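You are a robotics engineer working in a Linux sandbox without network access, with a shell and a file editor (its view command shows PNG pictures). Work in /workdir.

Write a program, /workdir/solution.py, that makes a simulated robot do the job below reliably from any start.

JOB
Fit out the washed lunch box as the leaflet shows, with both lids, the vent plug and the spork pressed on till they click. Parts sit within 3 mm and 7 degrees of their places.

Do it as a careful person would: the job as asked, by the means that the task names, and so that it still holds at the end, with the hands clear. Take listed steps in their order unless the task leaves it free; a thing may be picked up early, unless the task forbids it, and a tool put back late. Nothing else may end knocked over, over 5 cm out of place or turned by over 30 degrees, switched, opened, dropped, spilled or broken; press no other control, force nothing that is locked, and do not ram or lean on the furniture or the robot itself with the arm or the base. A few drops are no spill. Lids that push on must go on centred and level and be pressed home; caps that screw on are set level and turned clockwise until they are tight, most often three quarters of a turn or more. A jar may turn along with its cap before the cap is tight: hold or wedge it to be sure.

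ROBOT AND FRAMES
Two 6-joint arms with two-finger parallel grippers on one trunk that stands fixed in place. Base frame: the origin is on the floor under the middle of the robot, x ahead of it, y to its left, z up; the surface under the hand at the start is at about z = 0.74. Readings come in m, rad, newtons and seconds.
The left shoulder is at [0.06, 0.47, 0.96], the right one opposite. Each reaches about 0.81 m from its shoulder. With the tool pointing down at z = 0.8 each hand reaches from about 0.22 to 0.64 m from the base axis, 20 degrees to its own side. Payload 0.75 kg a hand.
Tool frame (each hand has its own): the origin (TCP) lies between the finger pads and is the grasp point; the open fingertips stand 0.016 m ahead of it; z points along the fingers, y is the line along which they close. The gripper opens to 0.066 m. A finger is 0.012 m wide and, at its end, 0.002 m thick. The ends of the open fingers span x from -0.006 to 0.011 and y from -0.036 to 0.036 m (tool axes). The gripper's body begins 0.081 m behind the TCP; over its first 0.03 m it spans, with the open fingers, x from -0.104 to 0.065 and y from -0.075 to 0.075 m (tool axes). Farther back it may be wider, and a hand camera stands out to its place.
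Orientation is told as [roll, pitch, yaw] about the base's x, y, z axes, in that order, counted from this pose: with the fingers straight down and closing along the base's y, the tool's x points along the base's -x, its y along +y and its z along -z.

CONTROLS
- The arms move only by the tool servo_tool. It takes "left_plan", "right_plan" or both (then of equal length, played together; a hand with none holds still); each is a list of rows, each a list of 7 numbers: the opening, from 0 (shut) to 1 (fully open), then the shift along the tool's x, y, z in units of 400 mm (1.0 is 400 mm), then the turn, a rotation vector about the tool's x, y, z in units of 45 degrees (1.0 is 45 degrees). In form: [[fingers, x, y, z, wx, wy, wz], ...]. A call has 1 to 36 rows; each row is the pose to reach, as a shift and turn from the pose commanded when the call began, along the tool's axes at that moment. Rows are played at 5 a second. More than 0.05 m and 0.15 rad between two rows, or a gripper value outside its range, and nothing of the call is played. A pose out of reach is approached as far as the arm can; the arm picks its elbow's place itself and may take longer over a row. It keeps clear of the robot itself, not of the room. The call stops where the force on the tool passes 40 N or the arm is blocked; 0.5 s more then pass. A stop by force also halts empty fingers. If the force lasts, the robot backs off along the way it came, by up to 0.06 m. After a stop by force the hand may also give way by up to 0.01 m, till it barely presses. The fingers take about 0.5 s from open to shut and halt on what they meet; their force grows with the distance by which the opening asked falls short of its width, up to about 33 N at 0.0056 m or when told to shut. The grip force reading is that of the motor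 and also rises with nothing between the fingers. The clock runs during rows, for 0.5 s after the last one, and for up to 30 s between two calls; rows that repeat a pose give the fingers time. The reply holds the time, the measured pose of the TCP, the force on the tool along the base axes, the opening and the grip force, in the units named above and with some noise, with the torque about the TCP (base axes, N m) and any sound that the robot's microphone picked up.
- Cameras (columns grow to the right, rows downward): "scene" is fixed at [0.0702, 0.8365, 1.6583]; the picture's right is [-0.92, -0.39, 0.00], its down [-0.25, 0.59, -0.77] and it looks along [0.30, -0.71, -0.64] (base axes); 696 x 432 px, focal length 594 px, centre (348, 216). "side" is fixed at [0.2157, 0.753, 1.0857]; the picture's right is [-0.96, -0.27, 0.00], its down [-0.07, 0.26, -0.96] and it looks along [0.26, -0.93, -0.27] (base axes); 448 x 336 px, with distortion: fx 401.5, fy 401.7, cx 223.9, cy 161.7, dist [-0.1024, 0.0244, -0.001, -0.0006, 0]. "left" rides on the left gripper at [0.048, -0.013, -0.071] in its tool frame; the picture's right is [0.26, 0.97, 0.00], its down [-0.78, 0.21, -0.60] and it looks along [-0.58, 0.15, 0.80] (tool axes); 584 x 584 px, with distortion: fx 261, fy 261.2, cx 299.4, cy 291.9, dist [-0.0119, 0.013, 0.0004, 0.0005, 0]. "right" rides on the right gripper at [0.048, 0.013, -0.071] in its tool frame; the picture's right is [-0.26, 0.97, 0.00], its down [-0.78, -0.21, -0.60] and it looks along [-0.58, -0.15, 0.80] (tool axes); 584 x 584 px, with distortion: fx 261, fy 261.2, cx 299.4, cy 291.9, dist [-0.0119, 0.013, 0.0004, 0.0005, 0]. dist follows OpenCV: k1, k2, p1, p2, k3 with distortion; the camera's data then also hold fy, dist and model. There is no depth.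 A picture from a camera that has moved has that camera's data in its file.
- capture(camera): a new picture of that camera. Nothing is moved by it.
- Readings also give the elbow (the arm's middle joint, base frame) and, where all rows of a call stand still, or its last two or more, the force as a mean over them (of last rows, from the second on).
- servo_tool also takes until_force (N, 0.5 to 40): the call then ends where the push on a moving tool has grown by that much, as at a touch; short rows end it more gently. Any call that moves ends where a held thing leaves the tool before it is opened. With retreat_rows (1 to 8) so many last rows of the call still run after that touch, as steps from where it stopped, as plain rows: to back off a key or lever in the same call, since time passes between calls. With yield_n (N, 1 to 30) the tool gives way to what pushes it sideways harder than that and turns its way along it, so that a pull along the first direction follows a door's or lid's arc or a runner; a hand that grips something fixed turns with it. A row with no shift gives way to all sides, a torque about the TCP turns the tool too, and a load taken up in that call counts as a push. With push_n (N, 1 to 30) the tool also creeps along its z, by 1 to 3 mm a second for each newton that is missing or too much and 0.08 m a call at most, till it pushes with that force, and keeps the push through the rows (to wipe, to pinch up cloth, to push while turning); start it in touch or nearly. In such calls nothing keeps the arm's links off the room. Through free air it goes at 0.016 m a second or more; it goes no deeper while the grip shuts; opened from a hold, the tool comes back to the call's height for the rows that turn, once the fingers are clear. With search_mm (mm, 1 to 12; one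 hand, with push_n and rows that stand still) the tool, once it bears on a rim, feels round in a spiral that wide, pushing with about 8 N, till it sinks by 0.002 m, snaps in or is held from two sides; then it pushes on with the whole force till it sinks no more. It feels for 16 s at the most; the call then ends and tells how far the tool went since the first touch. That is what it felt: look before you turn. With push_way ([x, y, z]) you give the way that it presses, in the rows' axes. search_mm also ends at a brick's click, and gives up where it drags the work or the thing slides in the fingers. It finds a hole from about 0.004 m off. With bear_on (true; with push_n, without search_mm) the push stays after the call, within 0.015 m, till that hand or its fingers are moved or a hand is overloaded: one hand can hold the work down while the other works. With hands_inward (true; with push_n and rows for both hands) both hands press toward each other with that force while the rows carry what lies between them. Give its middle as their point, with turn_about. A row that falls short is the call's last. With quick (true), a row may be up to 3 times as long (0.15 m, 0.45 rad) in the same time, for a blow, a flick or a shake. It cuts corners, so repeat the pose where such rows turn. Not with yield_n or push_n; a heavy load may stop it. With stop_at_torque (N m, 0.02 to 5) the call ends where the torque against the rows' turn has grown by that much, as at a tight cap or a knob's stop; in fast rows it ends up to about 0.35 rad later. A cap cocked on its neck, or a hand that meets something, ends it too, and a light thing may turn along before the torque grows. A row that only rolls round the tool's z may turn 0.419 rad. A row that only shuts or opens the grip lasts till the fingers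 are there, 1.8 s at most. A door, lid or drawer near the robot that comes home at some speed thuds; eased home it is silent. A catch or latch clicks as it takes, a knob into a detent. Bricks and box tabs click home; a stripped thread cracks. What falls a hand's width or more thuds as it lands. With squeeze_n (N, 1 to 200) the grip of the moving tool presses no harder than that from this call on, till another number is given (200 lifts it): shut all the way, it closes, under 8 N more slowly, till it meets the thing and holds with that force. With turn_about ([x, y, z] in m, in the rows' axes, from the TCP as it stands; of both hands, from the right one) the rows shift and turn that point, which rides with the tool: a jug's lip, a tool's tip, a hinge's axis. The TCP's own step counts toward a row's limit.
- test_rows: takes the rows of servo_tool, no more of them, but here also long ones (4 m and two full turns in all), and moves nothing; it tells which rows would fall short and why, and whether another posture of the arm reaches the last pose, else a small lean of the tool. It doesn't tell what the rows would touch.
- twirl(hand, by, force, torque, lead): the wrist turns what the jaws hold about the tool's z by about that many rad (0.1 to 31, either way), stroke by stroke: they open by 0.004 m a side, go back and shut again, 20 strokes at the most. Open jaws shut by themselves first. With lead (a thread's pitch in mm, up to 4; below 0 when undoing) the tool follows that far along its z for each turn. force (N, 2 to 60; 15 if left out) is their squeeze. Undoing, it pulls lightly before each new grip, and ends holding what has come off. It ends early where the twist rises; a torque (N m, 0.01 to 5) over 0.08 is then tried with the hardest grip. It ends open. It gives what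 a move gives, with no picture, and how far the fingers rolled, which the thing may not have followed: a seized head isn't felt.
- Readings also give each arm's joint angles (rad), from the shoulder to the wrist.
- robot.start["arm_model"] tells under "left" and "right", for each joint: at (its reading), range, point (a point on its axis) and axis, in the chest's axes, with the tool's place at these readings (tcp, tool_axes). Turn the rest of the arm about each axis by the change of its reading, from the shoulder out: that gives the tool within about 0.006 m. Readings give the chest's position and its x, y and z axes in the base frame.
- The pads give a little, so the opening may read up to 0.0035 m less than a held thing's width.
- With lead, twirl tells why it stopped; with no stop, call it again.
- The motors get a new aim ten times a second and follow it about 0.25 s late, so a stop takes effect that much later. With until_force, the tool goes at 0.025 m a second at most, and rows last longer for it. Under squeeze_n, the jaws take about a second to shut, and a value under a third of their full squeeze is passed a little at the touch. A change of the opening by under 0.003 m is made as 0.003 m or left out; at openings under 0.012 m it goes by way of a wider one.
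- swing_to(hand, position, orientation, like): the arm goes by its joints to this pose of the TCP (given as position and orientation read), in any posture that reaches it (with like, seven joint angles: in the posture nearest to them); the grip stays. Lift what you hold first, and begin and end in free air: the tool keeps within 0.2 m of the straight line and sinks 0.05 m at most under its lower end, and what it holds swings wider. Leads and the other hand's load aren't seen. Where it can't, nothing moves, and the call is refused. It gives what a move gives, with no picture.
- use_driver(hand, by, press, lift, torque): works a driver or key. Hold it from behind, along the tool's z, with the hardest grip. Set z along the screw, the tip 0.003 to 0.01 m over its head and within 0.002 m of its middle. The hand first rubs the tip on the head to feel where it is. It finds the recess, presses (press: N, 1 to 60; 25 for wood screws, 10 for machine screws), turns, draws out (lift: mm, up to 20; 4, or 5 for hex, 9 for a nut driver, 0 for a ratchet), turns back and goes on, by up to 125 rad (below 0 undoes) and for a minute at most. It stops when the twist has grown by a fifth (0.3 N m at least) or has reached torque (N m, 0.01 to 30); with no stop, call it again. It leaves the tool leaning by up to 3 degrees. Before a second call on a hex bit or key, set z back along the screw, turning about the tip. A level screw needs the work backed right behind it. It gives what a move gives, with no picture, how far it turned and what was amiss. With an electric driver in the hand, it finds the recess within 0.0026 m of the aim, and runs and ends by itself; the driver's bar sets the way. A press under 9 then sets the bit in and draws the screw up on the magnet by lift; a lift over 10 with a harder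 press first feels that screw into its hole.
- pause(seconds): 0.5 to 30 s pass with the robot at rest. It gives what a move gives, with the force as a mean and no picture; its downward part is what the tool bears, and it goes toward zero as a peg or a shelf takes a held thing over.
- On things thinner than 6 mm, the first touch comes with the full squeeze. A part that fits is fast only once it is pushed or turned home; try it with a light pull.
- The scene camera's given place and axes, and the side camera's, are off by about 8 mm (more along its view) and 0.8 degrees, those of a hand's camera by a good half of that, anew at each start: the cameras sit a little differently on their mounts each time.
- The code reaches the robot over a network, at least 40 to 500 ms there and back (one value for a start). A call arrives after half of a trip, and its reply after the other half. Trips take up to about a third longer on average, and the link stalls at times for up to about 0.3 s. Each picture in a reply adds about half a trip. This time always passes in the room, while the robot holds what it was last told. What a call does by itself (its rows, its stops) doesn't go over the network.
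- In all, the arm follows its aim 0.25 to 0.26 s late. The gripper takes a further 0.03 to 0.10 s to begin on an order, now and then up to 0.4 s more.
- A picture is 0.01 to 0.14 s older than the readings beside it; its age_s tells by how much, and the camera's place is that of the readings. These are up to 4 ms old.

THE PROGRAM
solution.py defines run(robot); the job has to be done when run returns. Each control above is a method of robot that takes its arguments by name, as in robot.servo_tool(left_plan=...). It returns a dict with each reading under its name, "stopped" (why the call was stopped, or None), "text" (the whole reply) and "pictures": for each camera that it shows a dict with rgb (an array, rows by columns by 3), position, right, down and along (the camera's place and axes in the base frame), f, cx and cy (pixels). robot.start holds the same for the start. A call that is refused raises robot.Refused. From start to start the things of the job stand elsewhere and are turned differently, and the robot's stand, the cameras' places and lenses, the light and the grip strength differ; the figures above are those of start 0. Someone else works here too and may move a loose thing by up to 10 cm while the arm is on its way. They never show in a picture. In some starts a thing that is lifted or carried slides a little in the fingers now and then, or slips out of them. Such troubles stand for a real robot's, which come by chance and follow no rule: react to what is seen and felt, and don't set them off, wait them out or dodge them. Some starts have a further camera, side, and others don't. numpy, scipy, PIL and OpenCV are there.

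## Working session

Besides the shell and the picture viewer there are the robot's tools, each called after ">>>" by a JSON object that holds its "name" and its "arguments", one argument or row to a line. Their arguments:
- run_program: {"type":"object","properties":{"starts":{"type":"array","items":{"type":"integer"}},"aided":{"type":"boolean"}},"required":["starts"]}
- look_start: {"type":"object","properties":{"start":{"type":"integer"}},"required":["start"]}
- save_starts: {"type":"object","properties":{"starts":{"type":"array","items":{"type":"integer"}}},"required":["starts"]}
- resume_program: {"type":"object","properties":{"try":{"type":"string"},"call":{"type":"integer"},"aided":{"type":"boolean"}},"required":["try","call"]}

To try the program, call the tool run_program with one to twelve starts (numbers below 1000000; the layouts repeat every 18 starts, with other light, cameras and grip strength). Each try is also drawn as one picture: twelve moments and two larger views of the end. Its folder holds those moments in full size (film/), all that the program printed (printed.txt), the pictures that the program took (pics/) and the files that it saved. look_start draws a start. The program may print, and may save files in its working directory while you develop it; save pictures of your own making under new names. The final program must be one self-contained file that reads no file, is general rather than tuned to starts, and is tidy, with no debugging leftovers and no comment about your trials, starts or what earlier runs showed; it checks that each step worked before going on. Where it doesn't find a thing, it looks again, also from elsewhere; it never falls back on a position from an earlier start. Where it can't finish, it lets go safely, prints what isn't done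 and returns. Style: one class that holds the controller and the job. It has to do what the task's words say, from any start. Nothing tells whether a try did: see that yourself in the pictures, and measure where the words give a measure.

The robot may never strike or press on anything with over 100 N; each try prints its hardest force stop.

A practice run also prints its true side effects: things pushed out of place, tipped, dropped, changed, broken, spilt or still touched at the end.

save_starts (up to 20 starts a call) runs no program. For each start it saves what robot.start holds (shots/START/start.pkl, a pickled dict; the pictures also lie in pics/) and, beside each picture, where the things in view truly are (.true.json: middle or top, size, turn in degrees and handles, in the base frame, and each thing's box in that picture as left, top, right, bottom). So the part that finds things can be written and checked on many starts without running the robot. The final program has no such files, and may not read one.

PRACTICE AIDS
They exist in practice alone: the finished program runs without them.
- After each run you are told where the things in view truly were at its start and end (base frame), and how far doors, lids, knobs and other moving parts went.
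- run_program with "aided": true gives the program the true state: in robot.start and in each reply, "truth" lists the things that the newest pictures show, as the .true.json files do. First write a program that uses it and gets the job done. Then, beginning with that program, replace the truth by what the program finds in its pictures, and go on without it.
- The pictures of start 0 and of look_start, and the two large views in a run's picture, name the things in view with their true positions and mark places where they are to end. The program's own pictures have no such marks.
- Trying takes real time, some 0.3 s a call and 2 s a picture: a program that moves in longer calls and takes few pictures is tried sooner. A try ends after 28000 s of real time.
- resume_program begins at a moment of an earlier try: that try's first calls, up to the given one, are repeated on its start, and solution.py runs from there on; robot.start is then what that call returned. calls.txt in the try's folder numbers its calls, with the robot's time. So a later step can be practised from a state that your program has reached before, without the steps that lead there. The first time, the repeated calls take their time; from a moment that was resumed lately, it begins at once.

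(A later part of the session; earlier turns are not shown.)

```bash
cd /workdir; cat src/c_core.py
```

```text
class LunchBoxJob:
    def __init__(self, robot):
        self.robot = robot
        self.reading = robot.start
        self.arms = {hand: self.new_arm(hand) for hand in HANDS}
        self.where = {}             # last known poses of the loose things
        self.lying = {}             # how they rest: their poses over a level frame on the table
        self.fitted = {}            # poses of the fitted parts in the box
        self.handled = set()        # things that have been in the fingers, and so may have fallen
        self.handling = dict(HANDLING)
        self.sightings = []         # poses of the box in the hand cameras, for the calibration
        self.snaps = 0              # clicks heard so far
        self.pushes = dict.fromkeys(SEATS, 0)       # how often each part was pressed since it was put in
        self.clicked = set()        # parts that were heard to click home
        self.done = []              # parts that were seen to sit in their places
        self.mishaps = []           # poses of the tools at setbacks
        self.mapped, self.maps = None, {}       # the picture last searched for colours, and its colour maps
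        self.leaflet = self.table_edge = self.rack_home = None

    def note(self, *words):  #dev
        print(f"[{len(self.robot.calls)}]", *(np.round(w / (ROW6 if len(w) == 6 else MM), 1) if isinstance(w, np.ndarray) else round(w, 2) if isinstance(w, float) else w for w in words))  #dev

    def new_arm(self, hand):
        """Errors are 6 joint offsets, a shift of the shoulder and 6 of the camera's mount."""
        pose = self.read_pose(hand)
        return SimpleNamespace(
            aim=joints_of(hand, pose), adrift=True, goal=pose, opening=self.reading[hand + "_width"],
            held=None, grip=None, source=None, in_view=0,
            mount=inv(pose) @ self.picture_pose(self.robot.start["pictures"][hand]),
            cast=np.ones(3, np.float32), errors=np.zeros(15), mount_seen=np.zeros(6), mount_weight=np.diag(1 / MOUNT_SPREAD))

    # ------------------------------------------------------------ readings and true poses

    def read_pose(self, hand):
        roll, pitch, yaw = self.reading[hand + "_orientation"]
        return frame(about(2, yaw) @ about(1, pitch) @ about(0, roll) @ DOWN, self.reading[hand + "_position"])

    @staticmethod
    def picture_pose(picture):
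        u, _, v = np.linalg.svd(np.stack([picture["right"], picture["down"], picture["along"]], 1))
        return frame(u @ v, picture["position"])

    def true_pose(self, hand, joints, errors=None):
        errors = self.arms[hand].errors if errors is None else errors
        return frame(position=errors[6:9]) @ tool_pose(hand, joints + errors[:6])

    def joints_for(self, hand, pose):
        """The joint readings at which the tool truly has this pose."""
        errors = self.arms[hand].errors
        return joints_of(hand, frame(position=-errors[6:9]) @ pose) - errors[:6]

    def joints(self, hand):
        return joints_of(hand, self.read_pose(hand))

    def tool(self, hand):
        return self.true_pose(hand, self.joints(hand))

    def camera(self, view):
        arm = self.arms[view.hand]
        return self.true_pose(view.hand, view.joints) @ arm.mount @ nudge(arm.errors[9:])

    def slack(self, hand, pose):
        """How far the joints stay from their limits; negative out of reach."""
        joints = self.joints_for(hand, pose)
        return np.minimum(joints - JOINT_LOW, JOINT_HIGH - joints).min(-1)

    # ------------------------------------------------------------ motion

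    def play(self, hand, path, opening=None, **options):
        """Command a list of joint positions; tells whether it ran to its end."""
        arm = self.arms[hand]
        arm.opening = arm.opening if opening is None else opening
        for first in range(0, len(path), 36):
            batch = np.array(path[first:first + 36])
            rows = [[min(arm.opening / FULL_OPENING, 1.0), *(step_of(step) / ROW_UNITS).tolist()]
                    for step in inv(tool_pose(hand, arm.aim)) @ tool_pose(hand, batch)]
            self.reading = self.robot.servo_tool(**{hand + "_plan": rows}, **options)
            self.snaps += self.reading["text"].count("snap")
            if "heard" in self.reading["text"]: self.note(self.reading["text"][self.reading["text"].index("heard"):])  #dev
            arm.aim = batch[-1]
            if self.reading["stopped"]:
                self.note("STOPPED", self.reading["stopped"])  #dev
                for each in HANDS:
                    self.lose_aim(each)
                if arm.held and "left the tool" in self.reading["stopped"]:
                    raise RuntimeError(f"the {arm.held} slipped out of the fingers")
                return False
            if "out of reach" in self.reading["text"]:
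                self.note("SHORT")  #dev
                self.lose_aim(hand)
                return False
        return True

    def lose_aim(self, hand):
        """After a stop of either hand, or a row that fell short, the commanded pose can only be guessed."""
        arm, now = self.arms[hand], self.joints(hand)
        arm.aim, arm.goal, arm.adrift = now - self.lag(hand, now, 0), self.tool(hand), True

    def anchor(self, hand):
        """Make sure of the commanded pose by an absolute move to it."""
        aim = tool_pose(hand, self.arms[hand].aim)
        tilt = aim[:3, :3] @ DOWN
        orientation = [np.arctan2(tilt[2, 1], tilt[2, 2]), -np.arcsin(tilt[2, 0]), yaw_of(tilt)]
        self.reading = self.robot.swing_to(hand=hand, position=aim[:3, 3].tolist(),
                                           orientation=[float(angle) for angle in orientation])
        self.arms[hand].adrift = False

    def follow(self, hand, waypoints, stride=0.04, **options):
        """Go through joint positions in rows that are short enough, and come to rest."""
        path = [self.arms[hand].aim]
        for waypoint in waypoints:
            line = tool_pose(hand, np.linspace(path[-1], waypoint, 9))
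            steps = np.array([step_of(step) for step in inv(line[:-1]) @ line[1:]])
            rows = 8 * max(norm(steps[:, :3], axis=1).max() / stride, norm(steps[:, 3:], axis=1).max() / 0.135)
            path += list(np.linspace(path[-1], waypoint, int(rows) + 2)[1:])
        return self.play(hand, path[1:] + path[-1:], **options)

    @staticmethod
    def lag(hand, joints, direction):
        """How far the joints trail their aims when they move this way; most where they lift the arm."""
        lever = norm(tool_pose(hand, joints)[:2, 3] - SHOULDER[hand][:2])
        return (np.array([0, 0.003 + 0.035 * lever, 0.008, 0, 0.002, 0])
                - np.sign(direction) * np.array([0.002, 0.005 + 0.019 * lever, 0.005, 0.002, 0.002, 0.002]))

    def move(self, hand, *goals):
        """Go by the joints through free air."""
        arm, waypoints = self.arms[hand], []
        last = self.joints(hand)
        lag = np.clip(last - arm.aim, self.lag(hand, last, 1), self.lag(hand, last, -1))
        for goal in goals:
            joints = self.joints_for(hand, goal)
            lag = lag + ramp(abs(joints - last), 0.002, 0.008) * (self.lag(hand, joints, joints - last) - lag)
            waypoints.append(joints - lag)
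            last = joints
        arm.goal = goals[-1]
        if not self.follow(hand, waypoints) or norm(self.miss(hand)[:3]) > 0.045:
            self.lose_aim(hand)
            raise RuntimeError(f"the {hand} arm was held up on its way")
        if arm.adrift:
            self.anchor(hand)

    def rise(self, hand, height, steer=0, axes=UPRIGHT):
        """Go straight up or down the last of the axes from where the tool is, taking up the joints' play first."""
        arm, now, tool = self.arms[hand], self.joints(hand), self.tool(hand)
        heights = np.linspace(0, height, 2 + int(abs(height) / 0.012))
        path = self.joints_for(hand, frame(position=np.outer(heights, axes[:, 2])) @ tool)
        way = np.sign(path[-1] - path[0]) * (abs(path[-1] - path[0]) > 0.002)
        play = way * np.maximum(way * (now - self.lag(hand, now, way) - arm.aim) - 0.002, 0)
        return self.follow(hand, arm.aim + steer + play + path[int(abs(play).max() < 0.005):] - path[0])

    def relax(self, hand):
        """Stop pushing, and stay."""
        arm, now = self.arms[hand], self.joints(hand)
        arm.goal = self.tool(hand)
        self.follow(hand, [now - self.lag(hand, now, 0)])

    def working_point(self, hand):
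        """The middle of the held thing's underside, or else of the fingertips, in the tool frame."""
        arm = self.arms[hand]
        return inv(arm.grip)[:3, 3] if arm.held else PAD

    def miss(self, hand, axes=UPRIGHT):
        """Shift of the working point and turn that would bring the tool to its goal, in these axes."""
        goal, tool = self.arms[hand].goal, self.tool(hand)
        shift = (goal - tool)[:3] @ np.r_[self.working_point(hand), 1]
        return np.r_[shift @ axes, turn_of(goal[:3, :3] @ tool[:3, :3].T) @ axes]

    def steering(self, hand, axes):
        """The step of the waist and the wrist, which have little play, that brings the tool over its goal."""
        weights = 1 / np.array([0.2 * MM, 0.2 * MM, np.inf, 0.8 * DEG, 0.8 * DEG, 0.2 * DEG])
        slopes = weights[:, None] * np.kron(np.eye(2), axes.T) @ jacobian(hand, self.joints(hand), self.working_point(hand))
        miss = self.miss(hand, axes)
        step = np.linalg.solve(slopes.T @ slopes + np.diag(CORRECTION ** -2), slopes.T @ (weights * miss))
        return np.clip(step, -0.025, 0.025) * (0.6 + 0.4 * ramp(norm(miss[:2]), 1.5 * MM, 4 * MM))

    def lower(self, hand, goal, tolerance, stride=0.015, axes=UPRIGHT):
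        """Come down the last of the axes onto a goal, steering on the way; false if the tool is held up."""
        arm, resting, behind = self.arms[hand], False, 0.0
        arm.goal, free = goal, min(self.reading[hand + "_wrist_force"] @ axes[:, 2], 3)
        for _ in range(40):
            miss = self.miss(hand, axes)
            height, off = -miss[2], max(norm(miss[:2]), 0.1 * abs(miss[5])) / tolerance
            if height > 0.002 and off < 1.3 + height / 0.006:
                step = min(stride, max(height - 0.006, 0.003), height - 0.0005)
                if not self.rise(hand, -step, self.steering(hand, axes), axes):
                    return False
                short, force = step - height - self.miss(hand, axes)[2], self.reading[hand + "_wrist_force"] @ axes[:, 2]
                resting, behind = False, max(0.0, 0.8 * behind + short)
                self.note("    down", self.miss(hand, axes), self.reading[hand + "_wrist_force"])  #dev
                if behind > 0.008 or (behind > 0.0025 and force > free + 4):
                    return False
                free = force if behind < 0.001 else free
            elif off > 1:
                now, step = self.joints(hand), self.steering(hand, axes)
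                step[1:3] = 0 if resting else (now - self.lag(hand, now, 0) - arm.aim)[1:3]
                self.follow(hand, [arm.aim + step])
                resting, tolerance = True, 1.08 * tolerance
            else:
                break
        self.note("  lowered", _, self.miss(hand, axes))  #dev
        return True

    def approach(self, hand, goal, tolerance, stride=0.015):
        """Get over a goal through free air, and come down onto it."""
        self.arms[hand].goal = goal
        miss = self.miss(hand)
        if norm(miss[:2]) > 0.005 or norm(miss[3:]) > 2.5 * DEG or miss[2] > 0.003:
            self.move(hand, self.within_reach(hand, raised(goal, max(0.01, -miss[2]))))
        return self.lower(hand, goal, tolerance, stride)

    def set_opening(self, hand, opening, **options):
        self.play(hand, [self.arms[hand].aim] * 2, opening, **options)
        return self.reading[hand + "_width"]

    # ------------------------------------------------------------ pictures

    def look(self, hand):
        """A white-balanced picture of the hand's camera, with the fingers masked."""
        picture = self.robot.capture(camera=hand)["pictures"][hand]
        return self.view_of(hand, picture, self.reading[hand + "_width"])  #dev

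    def view_of(self, hand, picture, opening):  #dev
        opening = self.reading[hand + "_width"]
        image = picture["rgb"].astype(np.float32)
        grey = image[::4, ::4].reshape(-1, 3)
        grey = grey[(np.ptp(grey, axis=1) < 0.25 * grey.max(1)) & (grey.min(1) > 40) & (grey.max(1) < 230)]
        if len(grey) > 2500:
            self.arms[hand].cast = np.median(grey / grey.mean(1, keepdims=True), 0)
        image = cv2.GaussianBlur(image / self.arms[hand].cast, (0, 0), 0.7)
        view = SimpleNamespace(
            hand=hand, image=image, hsv=cv2.cvtColor(image, cv2.COLOR_RGB2HSV), opening=opening,
            joints=self.joints(hand),
            focal=np.array([picture["f"], picture.get("fy", picture["f"])]),
            centre=np.array([picture["cx"], picture["cy"]]) - 0.5, distortion=picture.get("dist", np.zeros(5)))
        self.mask_fingers(view)
        return view

    def mask_fingers(self, view):
        arm = self.arms[view.hand]
        seen_from = inv(arm.mount @ nudge(arm.errors[9:]))
        fingers = [apply(seen_from, finger(view.opening, side, part))
                   for side in (-1, 1) for part in ("end", "shank", "root")]
        view.fingers = cv2.dilate(self.paint(view, fingers), np.ones((7, 7), np.uint8))

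    @staticmethod
    def project(view, points):
        """Pixels of points in the camera's frame."""
        x, y = np.moveaxis(points[..., :2] / np.maximum(points[..., 2:], 0.004), -1, 0)
        k1, k2, p1, p2, k3 = view.distortion
        square = np.minimum(x * x + y * y, 3)
        radial = 1 + square * (k1 + square * (k2 + square * k3))
        return view.centre + view.focal * np.stack([x * radial + 2 * p1 * x * y + p2 * (square + 2 * x * x),
                                                    y * radial + 2 * p2 * x * y + p1 * (square + 2 * y * y)], -1)

    def ground(self, view, pixels, height):
        """Where the rays of these pixels meet a level plane."""
        camera = self.camera(view)
        rays = np.c_[(pixels - view.centre) / view.focal, np.ones(len(pixels))]
        for _ in range(2):
            rays[:, :2] += (pixels - self.project(view, rays)) / view.focal
        rays = rays @ camera[:3, :3].T
        return camera[:3, 3] + rays * ((height - camera[2, 3]) / np.minimum(rays[:, 2:], -0.05))

    def paint(self, view, lumps):
        """Mask of convex point sets in the camera's frame."""
        mask = np.zeros(view.image.shape[:2], np.uint8)
        for points in lumps:
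            corners = np.round(8 * self.project(view, points)).astype(np.int32)
            cv2.fillConvexPoly(mask, cv2.convexHull(corners), 1, shift=3)
        return mask

    @staticmethod
    def sample(image, pixels):
        pixels = pixels.astype(np.float32).reshape(len(pixels), -1, 2)
< truncated lines 276-279 >
...d blurred pixels."""
        if view is not self.mapped:
            self.mapped, self.maps = view, {}
        if (colour, lenient) not in self.maps:
            hue, saturation, value = cv2.split(view.hsv)
            if colour == "white":
                around = cv2.morphologyEx(value, cv2.MORPH_OPEN, np.ones((13, 13), np.uint8))
                match = ramp(saturation, 0.33, 0.23) * (1 if lenient else ramp(value / (around + 5), 1.1, 1.4))
            else:
                middle, tolerance, pale, full = COLOURS[colour]
                more, less = (12, 0.7) if lenient else (0, 1)
                match = (ramp(abs((hue - middle + 180) % 360 - 180) - more, 1.3 * tolerance, 0.7 * tolerance)
                         * ramp(saturation, less * pale, less * full) * ramp(saturation * value, 4, 9))
            self.maps[colour, lenient] = match.astype(np.float32)
        return self.maps[colour, lenient]

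    # ------------------------------------------------------------ fitting shapes to pictures

    def outline(self, view, points, seen_from):
        """Points every few pixels along a convex piece's outline, their pixels and outward normals."""
        local = apply(seen_from, points)
        hull = cv2.convexHull(np.float32(1000 * local[:, :2] / np.maximum(local[:, 2:], 0.004)), returnPoints=False)
        corners = points[np.r_[hull[:, 0], hull[0]]]
        length = norm(np.diff(np.clip(self.project(view, apply(seen_from, corners)), -600, 1200), axis=0), axis=1)
        marks = np.r_[0, np.cumsum(length)]
        along = np.arange(1.5, marks[-1], 3.0)
        index = np.searchsorted(marks, along) - 1
        edge = corners[index + 1] - corners[index]
        spots = corners[index] + edge * ((along - marks[index]) / length[index])[:, None]
        pixels = self.project(view, apply(seen_from, spots))
        tangent = self.project(view, apply(seen_from, spots + 0.01 * edge)) - pixels
        normals = tangent[:, ::-1] * (1, -1) / (norm(tangent, axis=1, keepdims=True) + 1e-12)
        inside = ((pixels > 5) & (pixels < np.array(view.image.shape[1::-1]) - 6)).all(1)
        inside &= apply(seen_from, spots)[:, 2] > 0.01
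        return spots[inside], pixels[inside], normals[inside]

    def scene(self):
        """Poses of all things, the held ones too."""
        held = {arm.held: self.tool(hand) @ inv(arm.grip) for hand, arm in self.arms.items() if arm.held}
        things = {**self.where, **held}
        return {**things, **{name: things["box"] @ pose for name, pose in self.fitted.items()}}

    @staticmethod
    def hidden(eye, points, scene):
        """Which points lie behind a solid; a solid does not hide its own surface."""
        behind = np.zeros(len(points), bool)
        for name, pose in scene.items():
            low, high = SHAPES[name].opaque[:, None, 0] - MM, SHAPES[name].opaque[:, None, 1] + MM
            start, ends = apply(inv(pose), eye[None]), apply(inv(pose), points)
            near, far = (low - start) / (ends - start + 1e-12), (high - start) / (ends - start + 1e-12)
            enters, leaves = np.minimum(near, far).max(-1), np.maximum(near, far).min(-1)
            behind |= ((enters < leaves) & (leaves > 0) & (leaves < 1)).any(0)
        return behind

    def find_edges(self, view, pixels, normals, colour, reach):
        """How far along each normal the colour ends, to a fraction of a pixel; nan where it does not."""
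        steps = np.arange(-reach - 3, reach + 3.1, 0.5)
        line = pixels[:, None] + normals[:, None] * steps[:, None]
        profile, offsets, rows = self.sample(view.image, line), steps[6:-6], np.arange(len(pixels))
        closeness = np.exp(-0.5 * (offsets / reach) ** 2)

        def drop(values):
            return values[:, 4:-8] - values[:, 8:-4]

        if colour in COLOURS:
            match = sum(self.sample(self.colour_map(view, colour, lenient), line) for lenient in (False, True))
            score, least = (match[:, 1:-11] + match[:, 3:-9] - match[:, 9:-3] - match[:, 11:-1]) / 2, 0.35
            best = np.argmax(score * closeness, 1)
            contrast = profile[rows, best + 1] - profile[rows, best + 11]
            slope = drop(np.einsum("nkc,nc->nk", profile, contrast - contrast.mean(1, keepdims=True)))
        else:
            shade = profile.mean(-1) + 15
            slope, least = -drop(shade) / shade[:, 6:-6], 0.06
            if colour == "white":
                slope = np.max([-slope, 0.6 * slope, -drop(self.sample(view.hsv[..., 1].copy(), line))], 0)
            elif colour == "grey":
                slope, least = drop(profile[..., 0]) / (profile[:, 6:-6, 0] + 8), 0.12
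            elif colour == "tint":
                slope, least = drop(profile @ (-1, 0.5, 0.5) / shade), 0.012
            score, best = slope, np.argmax(slope * closeness, 1)
        peak = np.argmax(np.where(abs(offsets - offsets[best, None]) < 1.6, slope, -np.inf), 1)
        peak = np.clip(peak, 1, len(offsets) - 2)
        before, top, after = (slope[rows, peak + k] for k in (-1, 0, 1))
        offset = offsets[peak] + 0.5 * np.clip(0.5 * (before - after) / np.minimum(before - 2 * top + after, -1e-9), -1, 1)
        return np.where(score[rows, best] > least, offset, np.nan)

    def match(self, view, pieces, pose, reach, scene):
        """Visible outline points of the pieces, the edges found for them, their normals and pieces.
        A thing of the scene that has no pose is the one that is being fitted; it can hide its inner pieces."""
        camera = self.camera(view)
        seen_from, found = inv(camera) @ pose, [np.zeros((0, 8))]
        lumps = [apply(seen_from, piece.points) for piece in pieces if not piece.inner]
        body = self.paint(view, lumps).astype(np.float32)
        for number, piece in enumerate(pieces):
            spots, pixels, normals = self.outline(view, piece.points, seen_from)
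            if not piece.colour or not len(spots):
                continue
            screens = {name: pose if own is None else own for name, own in scene.items() if own is not None or piece.inner}
            clear = ~self.hidden(camera[:3, 3], apply(pose, spots), screens)
            if piece.colour != "dark":
                clear &= self.sample(view.fingers, pixels)[:, 0] == 0
            if not piece.inner:
                clear &= self.sample(body, pixels + 2.5 * normals)[:, 0] < 0.5
            spots, pixels, normals = spots[clear], pixels[clear], normals[clear] * piece.facing
            if len(spots):
                edges = pixels + normals * self.find_edges(view, pixels, normals, piece.colour, reach)[:, None]
                found.append(np.c_[spots, edges, normals, np.full(len(spots), number)])
        return np.split(np.vstack(found), [3, 5, 7], axis=1)

    def fit_pieces(self, view, pieces, pose, spread, scene, pivot=None, reaches=(8, 4, 2.5, 2.5)):
        """Refine a pose on the picture's edges. Spread is how far it may be off along and about the
        pivot's axes; a seventh unknown is how far the colour bleeds over the outline. Support is the
        share of the visible outline that agrees with the result."""
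        pivot = flatten(pose) if pivot is None else pivot
        seen_from, inner = inv(self.camera(view)) @ pivot, inv(pivot) @ pose
        step, spread = np.zeros(7), np.r_[spread, BLEEDING]
        for reach in reaches:
            spots, edges, normals, numbers = self.match(view, pieces, pivot @ nudge(step[:6]) @ inner, reach, scene)
            for _ in range(4):
                steps = step + 1e-6 * np.eye(8, 7, -1)
                trials = np.array([seen_from @ nudge(each[:6]) @ inner for each in steps])
                misses = ((self.project(view, apply(trials, spots)) - edges) * normals).sum(-1) + steps[:, 6:]
                miss, slopes = np.nan_to_num(misses[0], nan=99), np.nan_to_num(misses[1:] - misses[0]) / 1e-6
                weight = 1 / (1 + (miss / max(0.7, reach / 3)) ** 2) ** 2
                weight /= 0.25 * max(1, weight.sum() / 60)
                information = slopes * weight @ slopes.T + np.diag(spread ** -2)
                step = step - np.linalg.solve(information, slopes @ (weight * miss) + step / spread ** 2)
                step[6] = np.clip(step[6], -2.5 * BLEEDING, 2.5 * BLEEDING)
        count, covariance = int((abs(miss) < 1.1).sum()), inv(information)[:6, :6]
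        fit = SimpleNamespace(pose=pivot @ nudge(step[:6]) @ inner, covariance=covariance,
                              doubt=np.sqrt(np.diag(covariance)), count=count, support=count / (len(miss) + 2),
                              step=step[:6])
        fit.merit = count * fit.support - 0.25 * np.sum((step / spread) ** 2)
        vars(fit).update(agrees=abs(miss) < 1.1, numbers=numbers[:, 0], edges=edges, bleed=step[6])  #dev
        return fit

    def fit(self, view, name, pose, spread=STANDING, **options):
        """Fit a thing's shape. The ring in the box is fitted by its top while the pot is brought to it,
        as its wall then mirrors the floor, and is left out once the pot stands in it."""
        pieces = SHAPES[name].pieces
        if name == "box" and (self.fitted or self.arms[view.hand].held == "pot"):
            pieces = pieces[:1] + ([] if self.fitted else RING_TOP)
        return self.fit_pieces(view, pieces, pose, spread, {**self.scene(), name: None}, **options)

    def slide_over(self, view, name, pose, radius):
        """Shift a thing's silhouette over the picture; returns the best score and pose."""
        seen_from, pieces = inv(self.camera(view)) @ pose, SHAPES[name].pieces
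        colour = pieces[0].colour
        lumps = [apply(seen_from, piece.points) for piece in pieces if not piece.inner and piece.colour == colour]
        body = self.paint(view, lumps)
        x, y, width, height = cv2.boundingRect(cv2.dilate(body, np.ones((9, 9), np.uint8)))
        if body.sum() < 30:
            return 0, pose
        holes = [apply(seen_from, piece.points) for piece in pieces if piece.inner]
        body = (body & ~self.paint(view, holes))[y:y + height, x:x + width]
        template = (1.7 * body - 0.7 * cv2.dilate(body, np.ones((7, 7), np.uint8))).astype(np.float32)
        centre = pieces[0].points.mean(0, keepdims=True)
        middle = apply(seen_from, centre)
        pad = int(np.clip(radius * view.focal[0] / max(middle[0, 2], 0.03), 3, 80))
        evidence = np.pad((2 * ramp(self.colour_map(view, colour), 0.1, 0.6) - 1) * (1 - view.fingers), pad)
        scores = cv2.matchTemplate(evidence[y:y + height + 2 * pad, x:x + width + 2 * pad], template, cv2.TM_CCORR)
        _, score, _, corner = cv2.minMaxLoc(scores)
        pixel = self.project(view, middle)
        start, end = self.ground(view, np.vstack([pixel, pixel + np.array(corner) - pad]), apply(pose, centre)[0, 2])
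        return score / abs(template).sum(), frame(position=end - start) @ pose

    def search(self, view, name, pose, radius, yaws=(0,), spread=STANDING):
        """Fit a thing that may be off by this radius and by these turns."""
        guesses = [self.slide_over(view, name, pose @ frame(about(2, yaw)), radius) for yaw in yaws]
        best = self.slide_over(view, name, max(guesses, key=lambda guess: guess[0])[1], radius / 3)[1]
        return max((self.fit(view, name, guess, spread) for guess in (pose, best)), key=lambda fit: fit.merit)

    # ------------------------------------------------------------ calibration

    def calibrate_camera(self, views):
        """Tell where the camera sits on its mount from the outlines of the open fingers."""
        arm, opening = self.arms[views[0].hand], views[0].opening
        view = SimpleNamespace(**{**vars(views[0]), "image": np.mean([view.image for view in views], 0)})
        ends = [lump("dark", finger(opening, side, "end")) for side in (-1, 1)]
        shanks = [lump(None, finger(opening, side, "shank")) for side in (-1, 1)]
        seen_from, camera = inv(arm.mount), self.camera(view)
        spots, _, normals = map(np.vstack, zip(*(self.outline(view, end.points, seen_from) for end in ends)))
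        spots, normals = spots[spots[:, 2] > -0.018][::2], normals[spots[:, 2] > -0.018][::2]
        shifts = np.mgrid[-8:9, -8:9, -18:19:2].reshape(3, -1).T * MM
        pixels, shade = self.project(view, apply(seen_from, spots) - shifts[:, None]), view.image.mean(-1)
        contrast = self.sample(shade, pixels + 2.5 * normals) - self.sample(shade, pixels - 2.5 * normals)
        tool = camera @ frame(position=-shifts[np.clip(contrast, -20, 20).mean(1).argmax()]) @ seen_from
        fit = self.fit_pieces(view, ends + shanks, tool, MOUNT_SPREAD, {}, pivot=camera, reaches=(4, 3, 2.5))
        if fit.support > 0.55:
            arm.mount_weight = np.linalg.cholesky(inv(fit.covariance + np.diag(MOUNT_FLOOR ** 2))).T
            arm.mount_seen = arm.errors[9:] = step_of(seen_from @ inv(fit.pose) @ camera)
        for view in views:
            self.mask_fingers(view)

    def note_box(self, view, fit):
        """Keep a good sighting of the box on the table for the calibration."""
        if fit.support > 0.6 and fit.count > 80:
            self.sightings.append(SimpleNamespace(
                hand=view.hand, joints=view.joints, box=inv(self.camera(view)) @ fit.pose,
                doubt=np.hypot(2 * fit.doubt, SIGHTING_FLOOR)))

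    def calibrate(self):
        """Find the arms' errors: in every sighting the box stands level on the table, and from one
        sighting to the next it stays where it is, unless somebody has moved it."""
        seen = self.sightings
        if not seen:
            return
        joints, boxes, doubt = (np.array([getattr(s, key) for s in seen]) for key in ("joints", "box", "doubt"))
        link_doubt = np.hypot(doubt[1:], doubt[:-1])[:, [0, 1, 5]]

        def misses(scaled):
            poses, priors = np.zeros_like(boxes), []
            for hand, errors in zip(HANDS, scaled.reshape(2, -1) * ERROR_SPREAD):
                arm, own = self.arms[hand], np.array([s.hand == hand for s in seen])
                poses[own] = self.true_pose(hand, joints[own], errors) @ arm.mount @ nudge(errors[9:]) @ boxes[own]
                priors += [errors[:9] / ERROR_SPREAD[:9], arm.mount_weight @ (errors[9:] - arm.mount_seen)]
            unlevel = np.c_[poses[:, 2, 3] - TABLE, poses[:, 2, 1], poses[:, 2, 0]] / doubt[:, 2:5]
            moves = inv(poses[:-1]) @ poses[1:]
            moved = np.c_[moves[:, :2, 3], np.sin(2 * yaw_of(moves)) / 2] / link_doubt
            data = np.vstack([unlevel, moved])
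            size = norm(data, axis=1, keepdims=True) / softness + 1e-9
            return np.concatenate([(data * np.sqrt(np.log1p(size ** 2)) / size).ravel()] + priors)

        scaled = np.concatenate([self.arms[hand].errors / ERROR_SPREAD for hand in HANDS])
        for softness in (10, 2):
            scaled = least_squares(misses, scaled, max_nfev=12).x
        for hand, errors in zip(HANDS, scaled.reshape(2, -1) * ERROR_SPREAD):
            self.arms[hand].errors = errors
```

```bash
cd /workdir; cat src/d_survey.py
```

```text
    # ------------------------------------------------------------ finding things

    def patches(self, view, name, height):
        """Where the patches of a thing's colour and size would lie at this height, the largest first."""
        piece = SHAPES[name].pieces[0]
        mask = np.uint8(self.colour_map(view, piece.colour) > 0.5) & (1 - view.fingers)
        _, _, stats, middles = cv2.connectedComponentsWithStats(
            cv2.morphologyEx(mask, cv2.MORPH_CLOSE, np.ones((3, 3), np.uint8)))
        spots = self.ground(view, middles, height)
        scale = view.focal[0] / norm(spots - self.camera(view)[:3, 3], axis=1)
        extent = stats[:, 2:4].max(1) / scale / norm(np.ptp(piece.points, axis=0))
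        likely = ((extent > 0.3) & (extent < 1.7) & (stats[:, 4] > 25)
                  & (spots[:, :2] > WORKSPACE[0]).all(1) & (spots[:, :2] < WORKSPACE[1]).all(1))
        return spots[sorted(np.flatnonzero(likely[1:]) + 1, key=lambda k: -stats[k, 4])[:6]]

    def discover(self, view, name, spread=STANDING):
        """The best fit of an upright thing anywhere in the picture, or None."""
        model, found = SHAPES[name], []
        middle = model.pieces[0].points.mean(0)
        for foot in (self.fitted[name][2, 3],) if name in self.fitted else FEET.get(name, (0,)):
            for x, y, _ in self.patches(view, name, TABLE + foot + middle[2]):
                for flip in (0, np.pi) if model.symmetry == 360 else (0,):
                    pose = level(x, y, TABLE + foot, flip) @ frame(position=-middle * (1, 1, 0))
                    yaws = np.arange(-90, 90, 10) * DEG if model.symmetry else (0,)
                    fit = self.search(view, name, pose, 0.01 + 0.25 * model.size.max(), yaws, spread)
                    if self.credible(name, fit) and self.stands_free(view, name, fit.pose):
                        fit.upright = flatten(fit.pose, TABLE + foot)
                        found.append(fit)
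        return max(found, key=lambda fit: fit.merit, default=None)

    @staticmethod
    def credible(name, fit):
        return fit.support > 0.55 and fit.count >= (40 if SHAPES[name].size.max() > 0.1 else 12)

    def stands_free(self, view, name, pose):
        """Rules out the leaflet's pictures, and the box's ring in place of the pot."""
        if self.leaflet is not None:
            sight = apply(inv(self.leaflet), np.linspace(self.camera(view)[:3, 3], pose[:3, 3], 40))
            if ((sight[:, 0] > LEAFLET_SLOPE * sight[:, 2]) & (abs(sight[:, 1]) < LEAFLET_WIDTH / 2 + 0.015)).any():
                return False
        return name != "pot" or not self.over_box(pose[:3, 3])

    def over_box(self, spot):
        return "box" in self.where and (abs(apply(inv(self.where["box"]), spot[None])[0, :2]) < (0.095, 0.06)).all()

    def find_step(self, views, near, far, length):
        """The middle of a straight line across the table, between near and far, behind which it gets brighter."""
        x, y = np.arange(near, far, 0.002), np.arange(-0.5, 0.45, 0.01)
        points = np.stack(np.broadcast_arrays(x[:, None], y, TABLE), -1)
        shades = []
        for view in views:
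            pixels = self.project(view, apply(inv(self.camera(view)), points))
            shade = np.log(self.sample(view.hsv[..., 2].copy(), pixels) + 5)
            unseen = ((pixels < 0) | (pixels > view.image.shape[1::-1])).any(-1) | (self.sample(view.fingers, pixels) > 0)
            shade[unseen] = np.nan
            shades.append(np.clip(shade[4:] - shade[:-4], -0.6, 0.6))
        rise = np.float32(np.nansum(shades, 0) / np.maximum(np.isfinite(shades).sum(0), 1))
        yaws = np.arange(-20, 20.1, 0.5) * DEG
        rows = np.arange(len(rise))[:, None, None] - np.tan(yaws)[:, None] * y / 0.002
        lines = self.sample(rise, np.stack(np.broadcast_arrays(np.arange(len(y)), rows), -1)).reshape(rows.shape)
        scores = np.maximum(lines - 0.15, 0) @ (abs(y[:, None] - y) < length / 2)
        row, turned, middle = np.unravel_index(scores.argmax(), scores.shape)
        return level(x[row + 2] - np.tan(yaws[turned]) * y[middle], y[middle], TABLE, yaws[turned])

    def viewpoint(self, hand, target, distance, roll=0.0, lean=0.0):
        """A pose from which the camera has the target above the fingers in its picture."""
        toward = np.arctan2(*(target - SHOULDER[hand])[1::-1])
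        rolls, leans = np.mgrid[-150:151:15, -10:61:5].reshape(2, -1) * DEG
        poses = (frame(pointing(toward + rolls, leans, toward), target)
                 @ frame(position=(0.14 * distance - 0.048, 0, 0.071 - distance)))
        cost = abs(leans - lean) + 0.4 * abs(rolls - roll) + 30 * np.maximum(0, SAFE_HEIGHT - 0.04 - poses[:, 2, 3])
        cost += 10 * (self.slack(hand, poses) < 0.02) + 10 * (self.body_room(poses) < 0.02) + self.misgiving(poses)
        return poses[cost.argmin()]

    def body_room(self, poses):
        """How far the gripper's body stays from the robot's own stand and from the leaflet."""
        gaps = (apply(poses, GRIPPER_BODY)[..., ::2] - STAND_EDGE).max(-1)
        if self.leaflet is not None:
            points = apply(inv(self.leaflet) @ poses, GRIPPER_BODY)
            gaps = np.minimum(gaps, np.maximum(LEAFLET_SLOPE * points[..., 2] - points[..., 0],
                                               abs(points[..., 1]) - LEAFLET_WIDTH / 2 - 0.015))
        return gaps.min(-1)

    def misgiving(self, poses):
        """Cost of tool poses for being like those at which something has gone wrong."""
        return sum(4.0 * (norm(poses[..., :2, 3] - pose[:2, 3], axis=-1) < 0.035)
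                   * (norm(poses[..., :3, :3] - pose[:3, :3], axis=(-2, -1)) < 0.25) for pose in self.mishaps)

    def look_at(self, hand, target, distance, **options):
        self.travel(hand, self.viewpoint(hand, np.asarray(target), distance, **options))
        return self.look(hand)

    def make_way(self, hand):
        """Park the other hand."""
        other = HANDS[hand == "left"]
        if norm(self.arms[other].goal[:3, 3] - PARKED[other][:3, 3]) > 0.02:
            self.transfer(other, PARKED[other])

    def travel(self, hand, goal):
        self.make_way(hand)
        self.transfer(hand, goal)

    def transfer(self, hand, goal):
        """Go to a pose over the top of everything."""
        start = self.arms[hand].goal
        poses = [raised(pose, SAFE_HEIGHT - pose[2, 3]) for pose in (start, goal) if pose[2, 3] < SAFE_HEIGHT - 0.005]
        self.move(hand, *(self.within_reach(hand, pose) for pose in poses + [goal]))

    def within_reach(self, hand, pose):
        """The pose, drawn toward the shoulder or pushed away from it as far as the joints demand."""
        inward = (SHOULDER[hand] - pose[:3, 3]) * (1, 1, 0)
        shares = np.outer(np.linspace(0, 0.25, 51), (1, -1)).ravel()
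        poses = frame(position=np.outer(shares, inward)) @ pose
        return poses[np.argmax(self.slack(hand, poses) > 0)]

    @staticmethod
    def nearer_hand(spot):
        return min(HANDS, key=lambda hand: norm(spot - SHOULDER[hand]))

    def overview(self, hand, roll=0, lean=15):
        """Pictures of the hand's half of the table."""
        side = np.sign(SHOULDER[hand][1])
        for x, y, own_roll in ((0.35, 0.32, 30), (0.54, 0.3, 15), (0.54, 0.06, 30), (0.35, 0.06, 45)):
            yield self.look_at(hand, (x, side * y, TABLE), 0.36, roll=side * (own_roll + roll) * DEG, lean=lean * DEG)

    def sweep(self, spot=None):
        """Pictures of a spot, and then of the whole table from ever other sides."""
        if spot is not None:
            for roll in (0, 100, -100):
                yield self.look_at(self.nearer_hand(spot), spot, 0.3, roll=roll * DEG)
        for roll, lean in ((0, 15), (-120, 0), (100, 30)):
            for hand in HANDS:
                yield from self.overview(hand, roll, lean)

    def survey(self):
        """Calibrate both arms on the box, and find everything on the table."""
        views = []
        for hand in HANDS:
            self.transfer(hand, PARKED[hand])
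            self.set_opening(hand, FULL_OPENING)
        for hand in HANDS[::-1]:
            views += self.overview(hand)
            self.calibrate_camera(views[-4:])
        for view in views:
            self.sight_box(view)
        if "box" not in self.where and not any(self.sight_box(view) for view in self.sweep()):
            raise RuntimeError("the box is not to be found")
        close = []
        for hand in HANDS:
            for roll, lean, distance in CALIBRATION_VIEWS:
                close.append(self.look_at(hand, self.where["box"][:3, 3] + (0, 0, 0.03), distance,
                                          roll=roll * DEG, lean=lean * DEG))
                self.sight_box(close[-1])
        self.table_edge = self.find_step(views + close, 0.1, 0.34, 0.75)
        self.leaflet = self.find_step(views + close, 0.56, 0.82, LEAFLET_WIDTH)
        for name in (*SEATS, "rack"):
            fits = [fit for fit in (self.discover(view, name) for view in views) if fit]
            if fits:
                self.lay(name, max(fits, key=lambda fit: fit.merit).upright)
        for name in SEATS:
            if name not in self.where:
                self.locate(name)

    def record(self, name, pose):
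        """Note where a thing was found; a fitted one tells where the box is."""
        if name in self.fitted:
            self.where["box"] = pose @ inv(self.fitted[name])
        else:
            self.where[name] = pose

    def lay(self, name, pose):
        """Note where a thing is, and that this is how it rests."""
        self.lying[name] = inv(flatten(pose, TABLE)) @ pose
        self.record(name, pose)
        if name in RIGHTING:
            self.handling[name] = (RIGHTING if lean_of(pose) > 25 * DEG else HANDLING)[name]

    def has_fallen(self, name):
        return self.handling[name] is RIGHTING.get(name)

    def at_rest(self, name):
        """A thing's last known place, at the height and with the tilt at which it rests."""
        lying = self.fitted[name] if name in self.fitted else self.lying.get(name, np.eye(4))
        return flatten(self.scene()[name] @ inv(lying), TABLE) @ lying

    def sight_box(self, view):
        fit = self.search(view, "box", self.where["box"], 0.04, spread=LOOSE) if "box" in self.where else None
        if fit:
            flipped = self.fit(view, "box", fit.pose @ frame(about(2, np.pi)), LOOSE, reaches=(3, 2.5))
            fit = flipped if flipped.count > fit.count + 8 else fit
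        if not fit or not self.credible("box", fit):
            fit = self.discover(view, "box", LOOSE)
        if fit:
            seen = inv(self.camera(view)) @ fit.pose
            self.note_box(view, fit)
            self.calibrate()
            self.where["box"] = flatten(self.camera(view) @ seen, TABLE)
        return fit is not None

    def inspect(self, name):
        """Look at a thing from close by, and tell its ends apart."""
        target = self.scene()[name][:3, 3]
        view = self.look_at(self.nearer_hand(target), target + (0, 0, 0.02),
                            0.1 + 0.55 * max(SHAPES[name].size.max(), 0.09))
        fit = self.discover(view, name) if len(FEET.get(name, ())) > 1 else None
        if fit:
            self.lay(name, fit.upright)
        if not self.track(view, name, 0.03):
            return False
        if name in SEATS and name not in self.fitted:
            self.turned_round(view, name)
        return True

    def triangulate(self, views, name, spot):
        """Where the rays through the patches of a thing's colour near this spot meet, or None."""
        across, eyes = [], []
        for view in views:
            spots, eye = self.patches(view, name, spot[2]), self.camera(view)[:3, 3]
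            for near in spots[norm(spots - spot, axis=1) < 0.07][:1]:
                across.append(np.eye(3) - np.outer(near - eye, near - eye) / norm(near - eye) ** 2)
                eyes.append(across[-1] @ eye)
        return np.linalg.solve(sum(across), sum(eyes)) if len(eyes) > 1 else None

    def settled(self, name, pose):
        """A measured pose, made exact where the part rests squarely, and how far it was off what it rests on."""
        model = SHAPES[name]
        middle = frame(position=model.pieces[0].points.mean(0))
        if not model.symmetry:
            pose = pose @ frame(about(2, -np.arctan2(pose[2, 0], pose[2, 1])))
        tipped = frame(about(0, np.round(np.arctan2(pose[2, 1], pose[2, 2]) * 2 / np.pi) * np.pi / 2))
        carrier = pose @ middle @ inv(tipped)
        if lean_of(carrier) < (3.5 if model.symmetry else 14) * DEG:
            pose = flatten(carrier) @ tipped @ inv(middle)
        tops = [TABLE]
        for other, place in self.others(name).items():
            spot = (inv(place) @ carrier)[:2, 3]
            tops += [place[2, 3] + high[2] for low, high in SHAPES[other].solids
                     if (low[:2] < spot).all() and (spot < high[:2]).all()]
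        lowest = min(apply(pose, piece.points)[:, 2].min() for piece in model.pieces)
        gap = min(lowest - np.array(tops), key=abs)
        return raised(pose, -gap) if gap < (3 if model.symmetry else 7) * MM else pose, abs(gap)

    def low_viewpoint(self, hand, name, spot):
        """A pose with room round it from which the camera sees a spot as much from the side as may be."""
        tools, opening, scene = frame(position=spot) @ LOW_VIEWS, self.arms[hand].opening, self.others(name)
        cost = self.access(hand, tools, LIFT, opening, scene) + 100 * LOW_VIEWS[:, 2, 3]
        cost[self.clearance(tools, *gripper(opening), scene) < 0.015] = np.inf
        return tools[cost.argmin()] if np.isfinite(cost.min()) else self.viewpoint(hand, spot, 0.18, lean=30 * DEG)

    def likely_spots(self, view, name):
        """Where a part may lie that shows in a picture: on top of the box, or on the table."""
        high = [spot for spot in self.patches(view, name, TABLE + 0.068) if self.over_box(spot)]
        return [spot for spot in (*high, *self.patches(view, name, TABLE + 0.015))
                if self.stands_free(view, name, frame(position=spot))]

    def study(self, name, spot):
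        """Look from three sides how a part lies that may have fallen over; tells whether it is there."""
        hand = self.nearer_hand(spot)
        aside = np.cross(spot - SHOULDER[hand], (0, 0, 1))
        views = [self.look_at(hand, spot + shift * aside / norm(aside), 0.18) for shift in (-0.08, 0.08)]
        self.travel(hand, self.low_viewpoint(hand, name, spot))
        views.append(self.look(hand))
        return self.judge(name, spot, views)  #dev

    def judge(self, name, spot, views):  #dev
        centre = self.triangulate(views, name, spot)
        if centre is None:
            return False
        middle = frame(position=SHAPES[name].pieces[0].points.mean(0))
        tilts = np.arange(0, 360 if SHAPES[name].symmetry == 360 else 181, 30) * DEG
        guesses = frame(about(2, np.arange(0, 360, 15) * DEG) @ about(0, tilts)[:, None], centre) @ inv(middle)
        scores = sum(np.array([[self.slide_over(view, name, guess, 0.006)[0] for guess in row] for row in guesses])
                     for view in views)
        poses, fits = guesses[np.arange(len(tilts)), scores.argmax(1)], []
        for angle, reaches in ((10, (8, 4, 2.5)), (4, (4, 2.5)), (1.5, (3, 2.5))):
            spread = np.r_[2 * MM, 2 * MM, 0.04 * SHAPES[name].size.max(), np.full(3, angle * DEG)]
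            for view in views:
                poses = [self.slide_over(view, name, pose, 0.005)[1] for pose in poses]
                fits.append([self.fit(view, name, pose, spread, pivot=flatten(pose @ middle), reaches=reaches)
                             for pose in poses])
                poses = [fit.pose for fit in fits[-1]]
        last = np.array(fits[-len(views):]).T
        rests, gaps = zip(*(self.settled(name, pose) for pose in poses))
        merits = [sum(fit.merit for fit in each) * (1 - 15 * min(gap, 0.01)) for each, gap in zip(last, gaps)]
        best = np.argmax(merits)
        self.verdicts = [(round(m), round(lean_of(p) / DEG), round(lean_of(r) / DEG), round(g / MM), [round(f.support, 2) for f in each]) for m, p, r, each, g in sorted(zip(merits, poses, rests, last, gaps), key=lambda e: -e[0])]  #dev
        self.note("study", name, centre, self.verdicts[:4])  #dev
        if sum(self.credible(name, fit) for fit in last[best]) < 2:
            return False
        self.lay(name, rests[best])
        return self.has_fallen(name) or self.inspect(name)

    def locate(self, name):
        """Make sure where a thing is; search for it if it is not where it was last seen."""
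        last, wary = self.scene().get(name), name in RIGHTING and name in self.handled
        if last is not None and not wary and self.inspect(name):
            return
        studied = []
        for view in self.sweep(None if last is None else last[:3, 3]):
            fit = None if wary else self.discover(view, name)
            if fit:
                self.lay(name, fit.upright)
                if self.inspect(name):
                    return
            for spot in self.likely_spots(view, name) if wary else ():
                if all(norm(spot - old) > 0.02 for old in studied):
                    studied.append(spot)
                    if self.study(name, spot):
                        return
        self.handled.add(name)
        raise RuntimeError(f"the {name} is not to be found")
```

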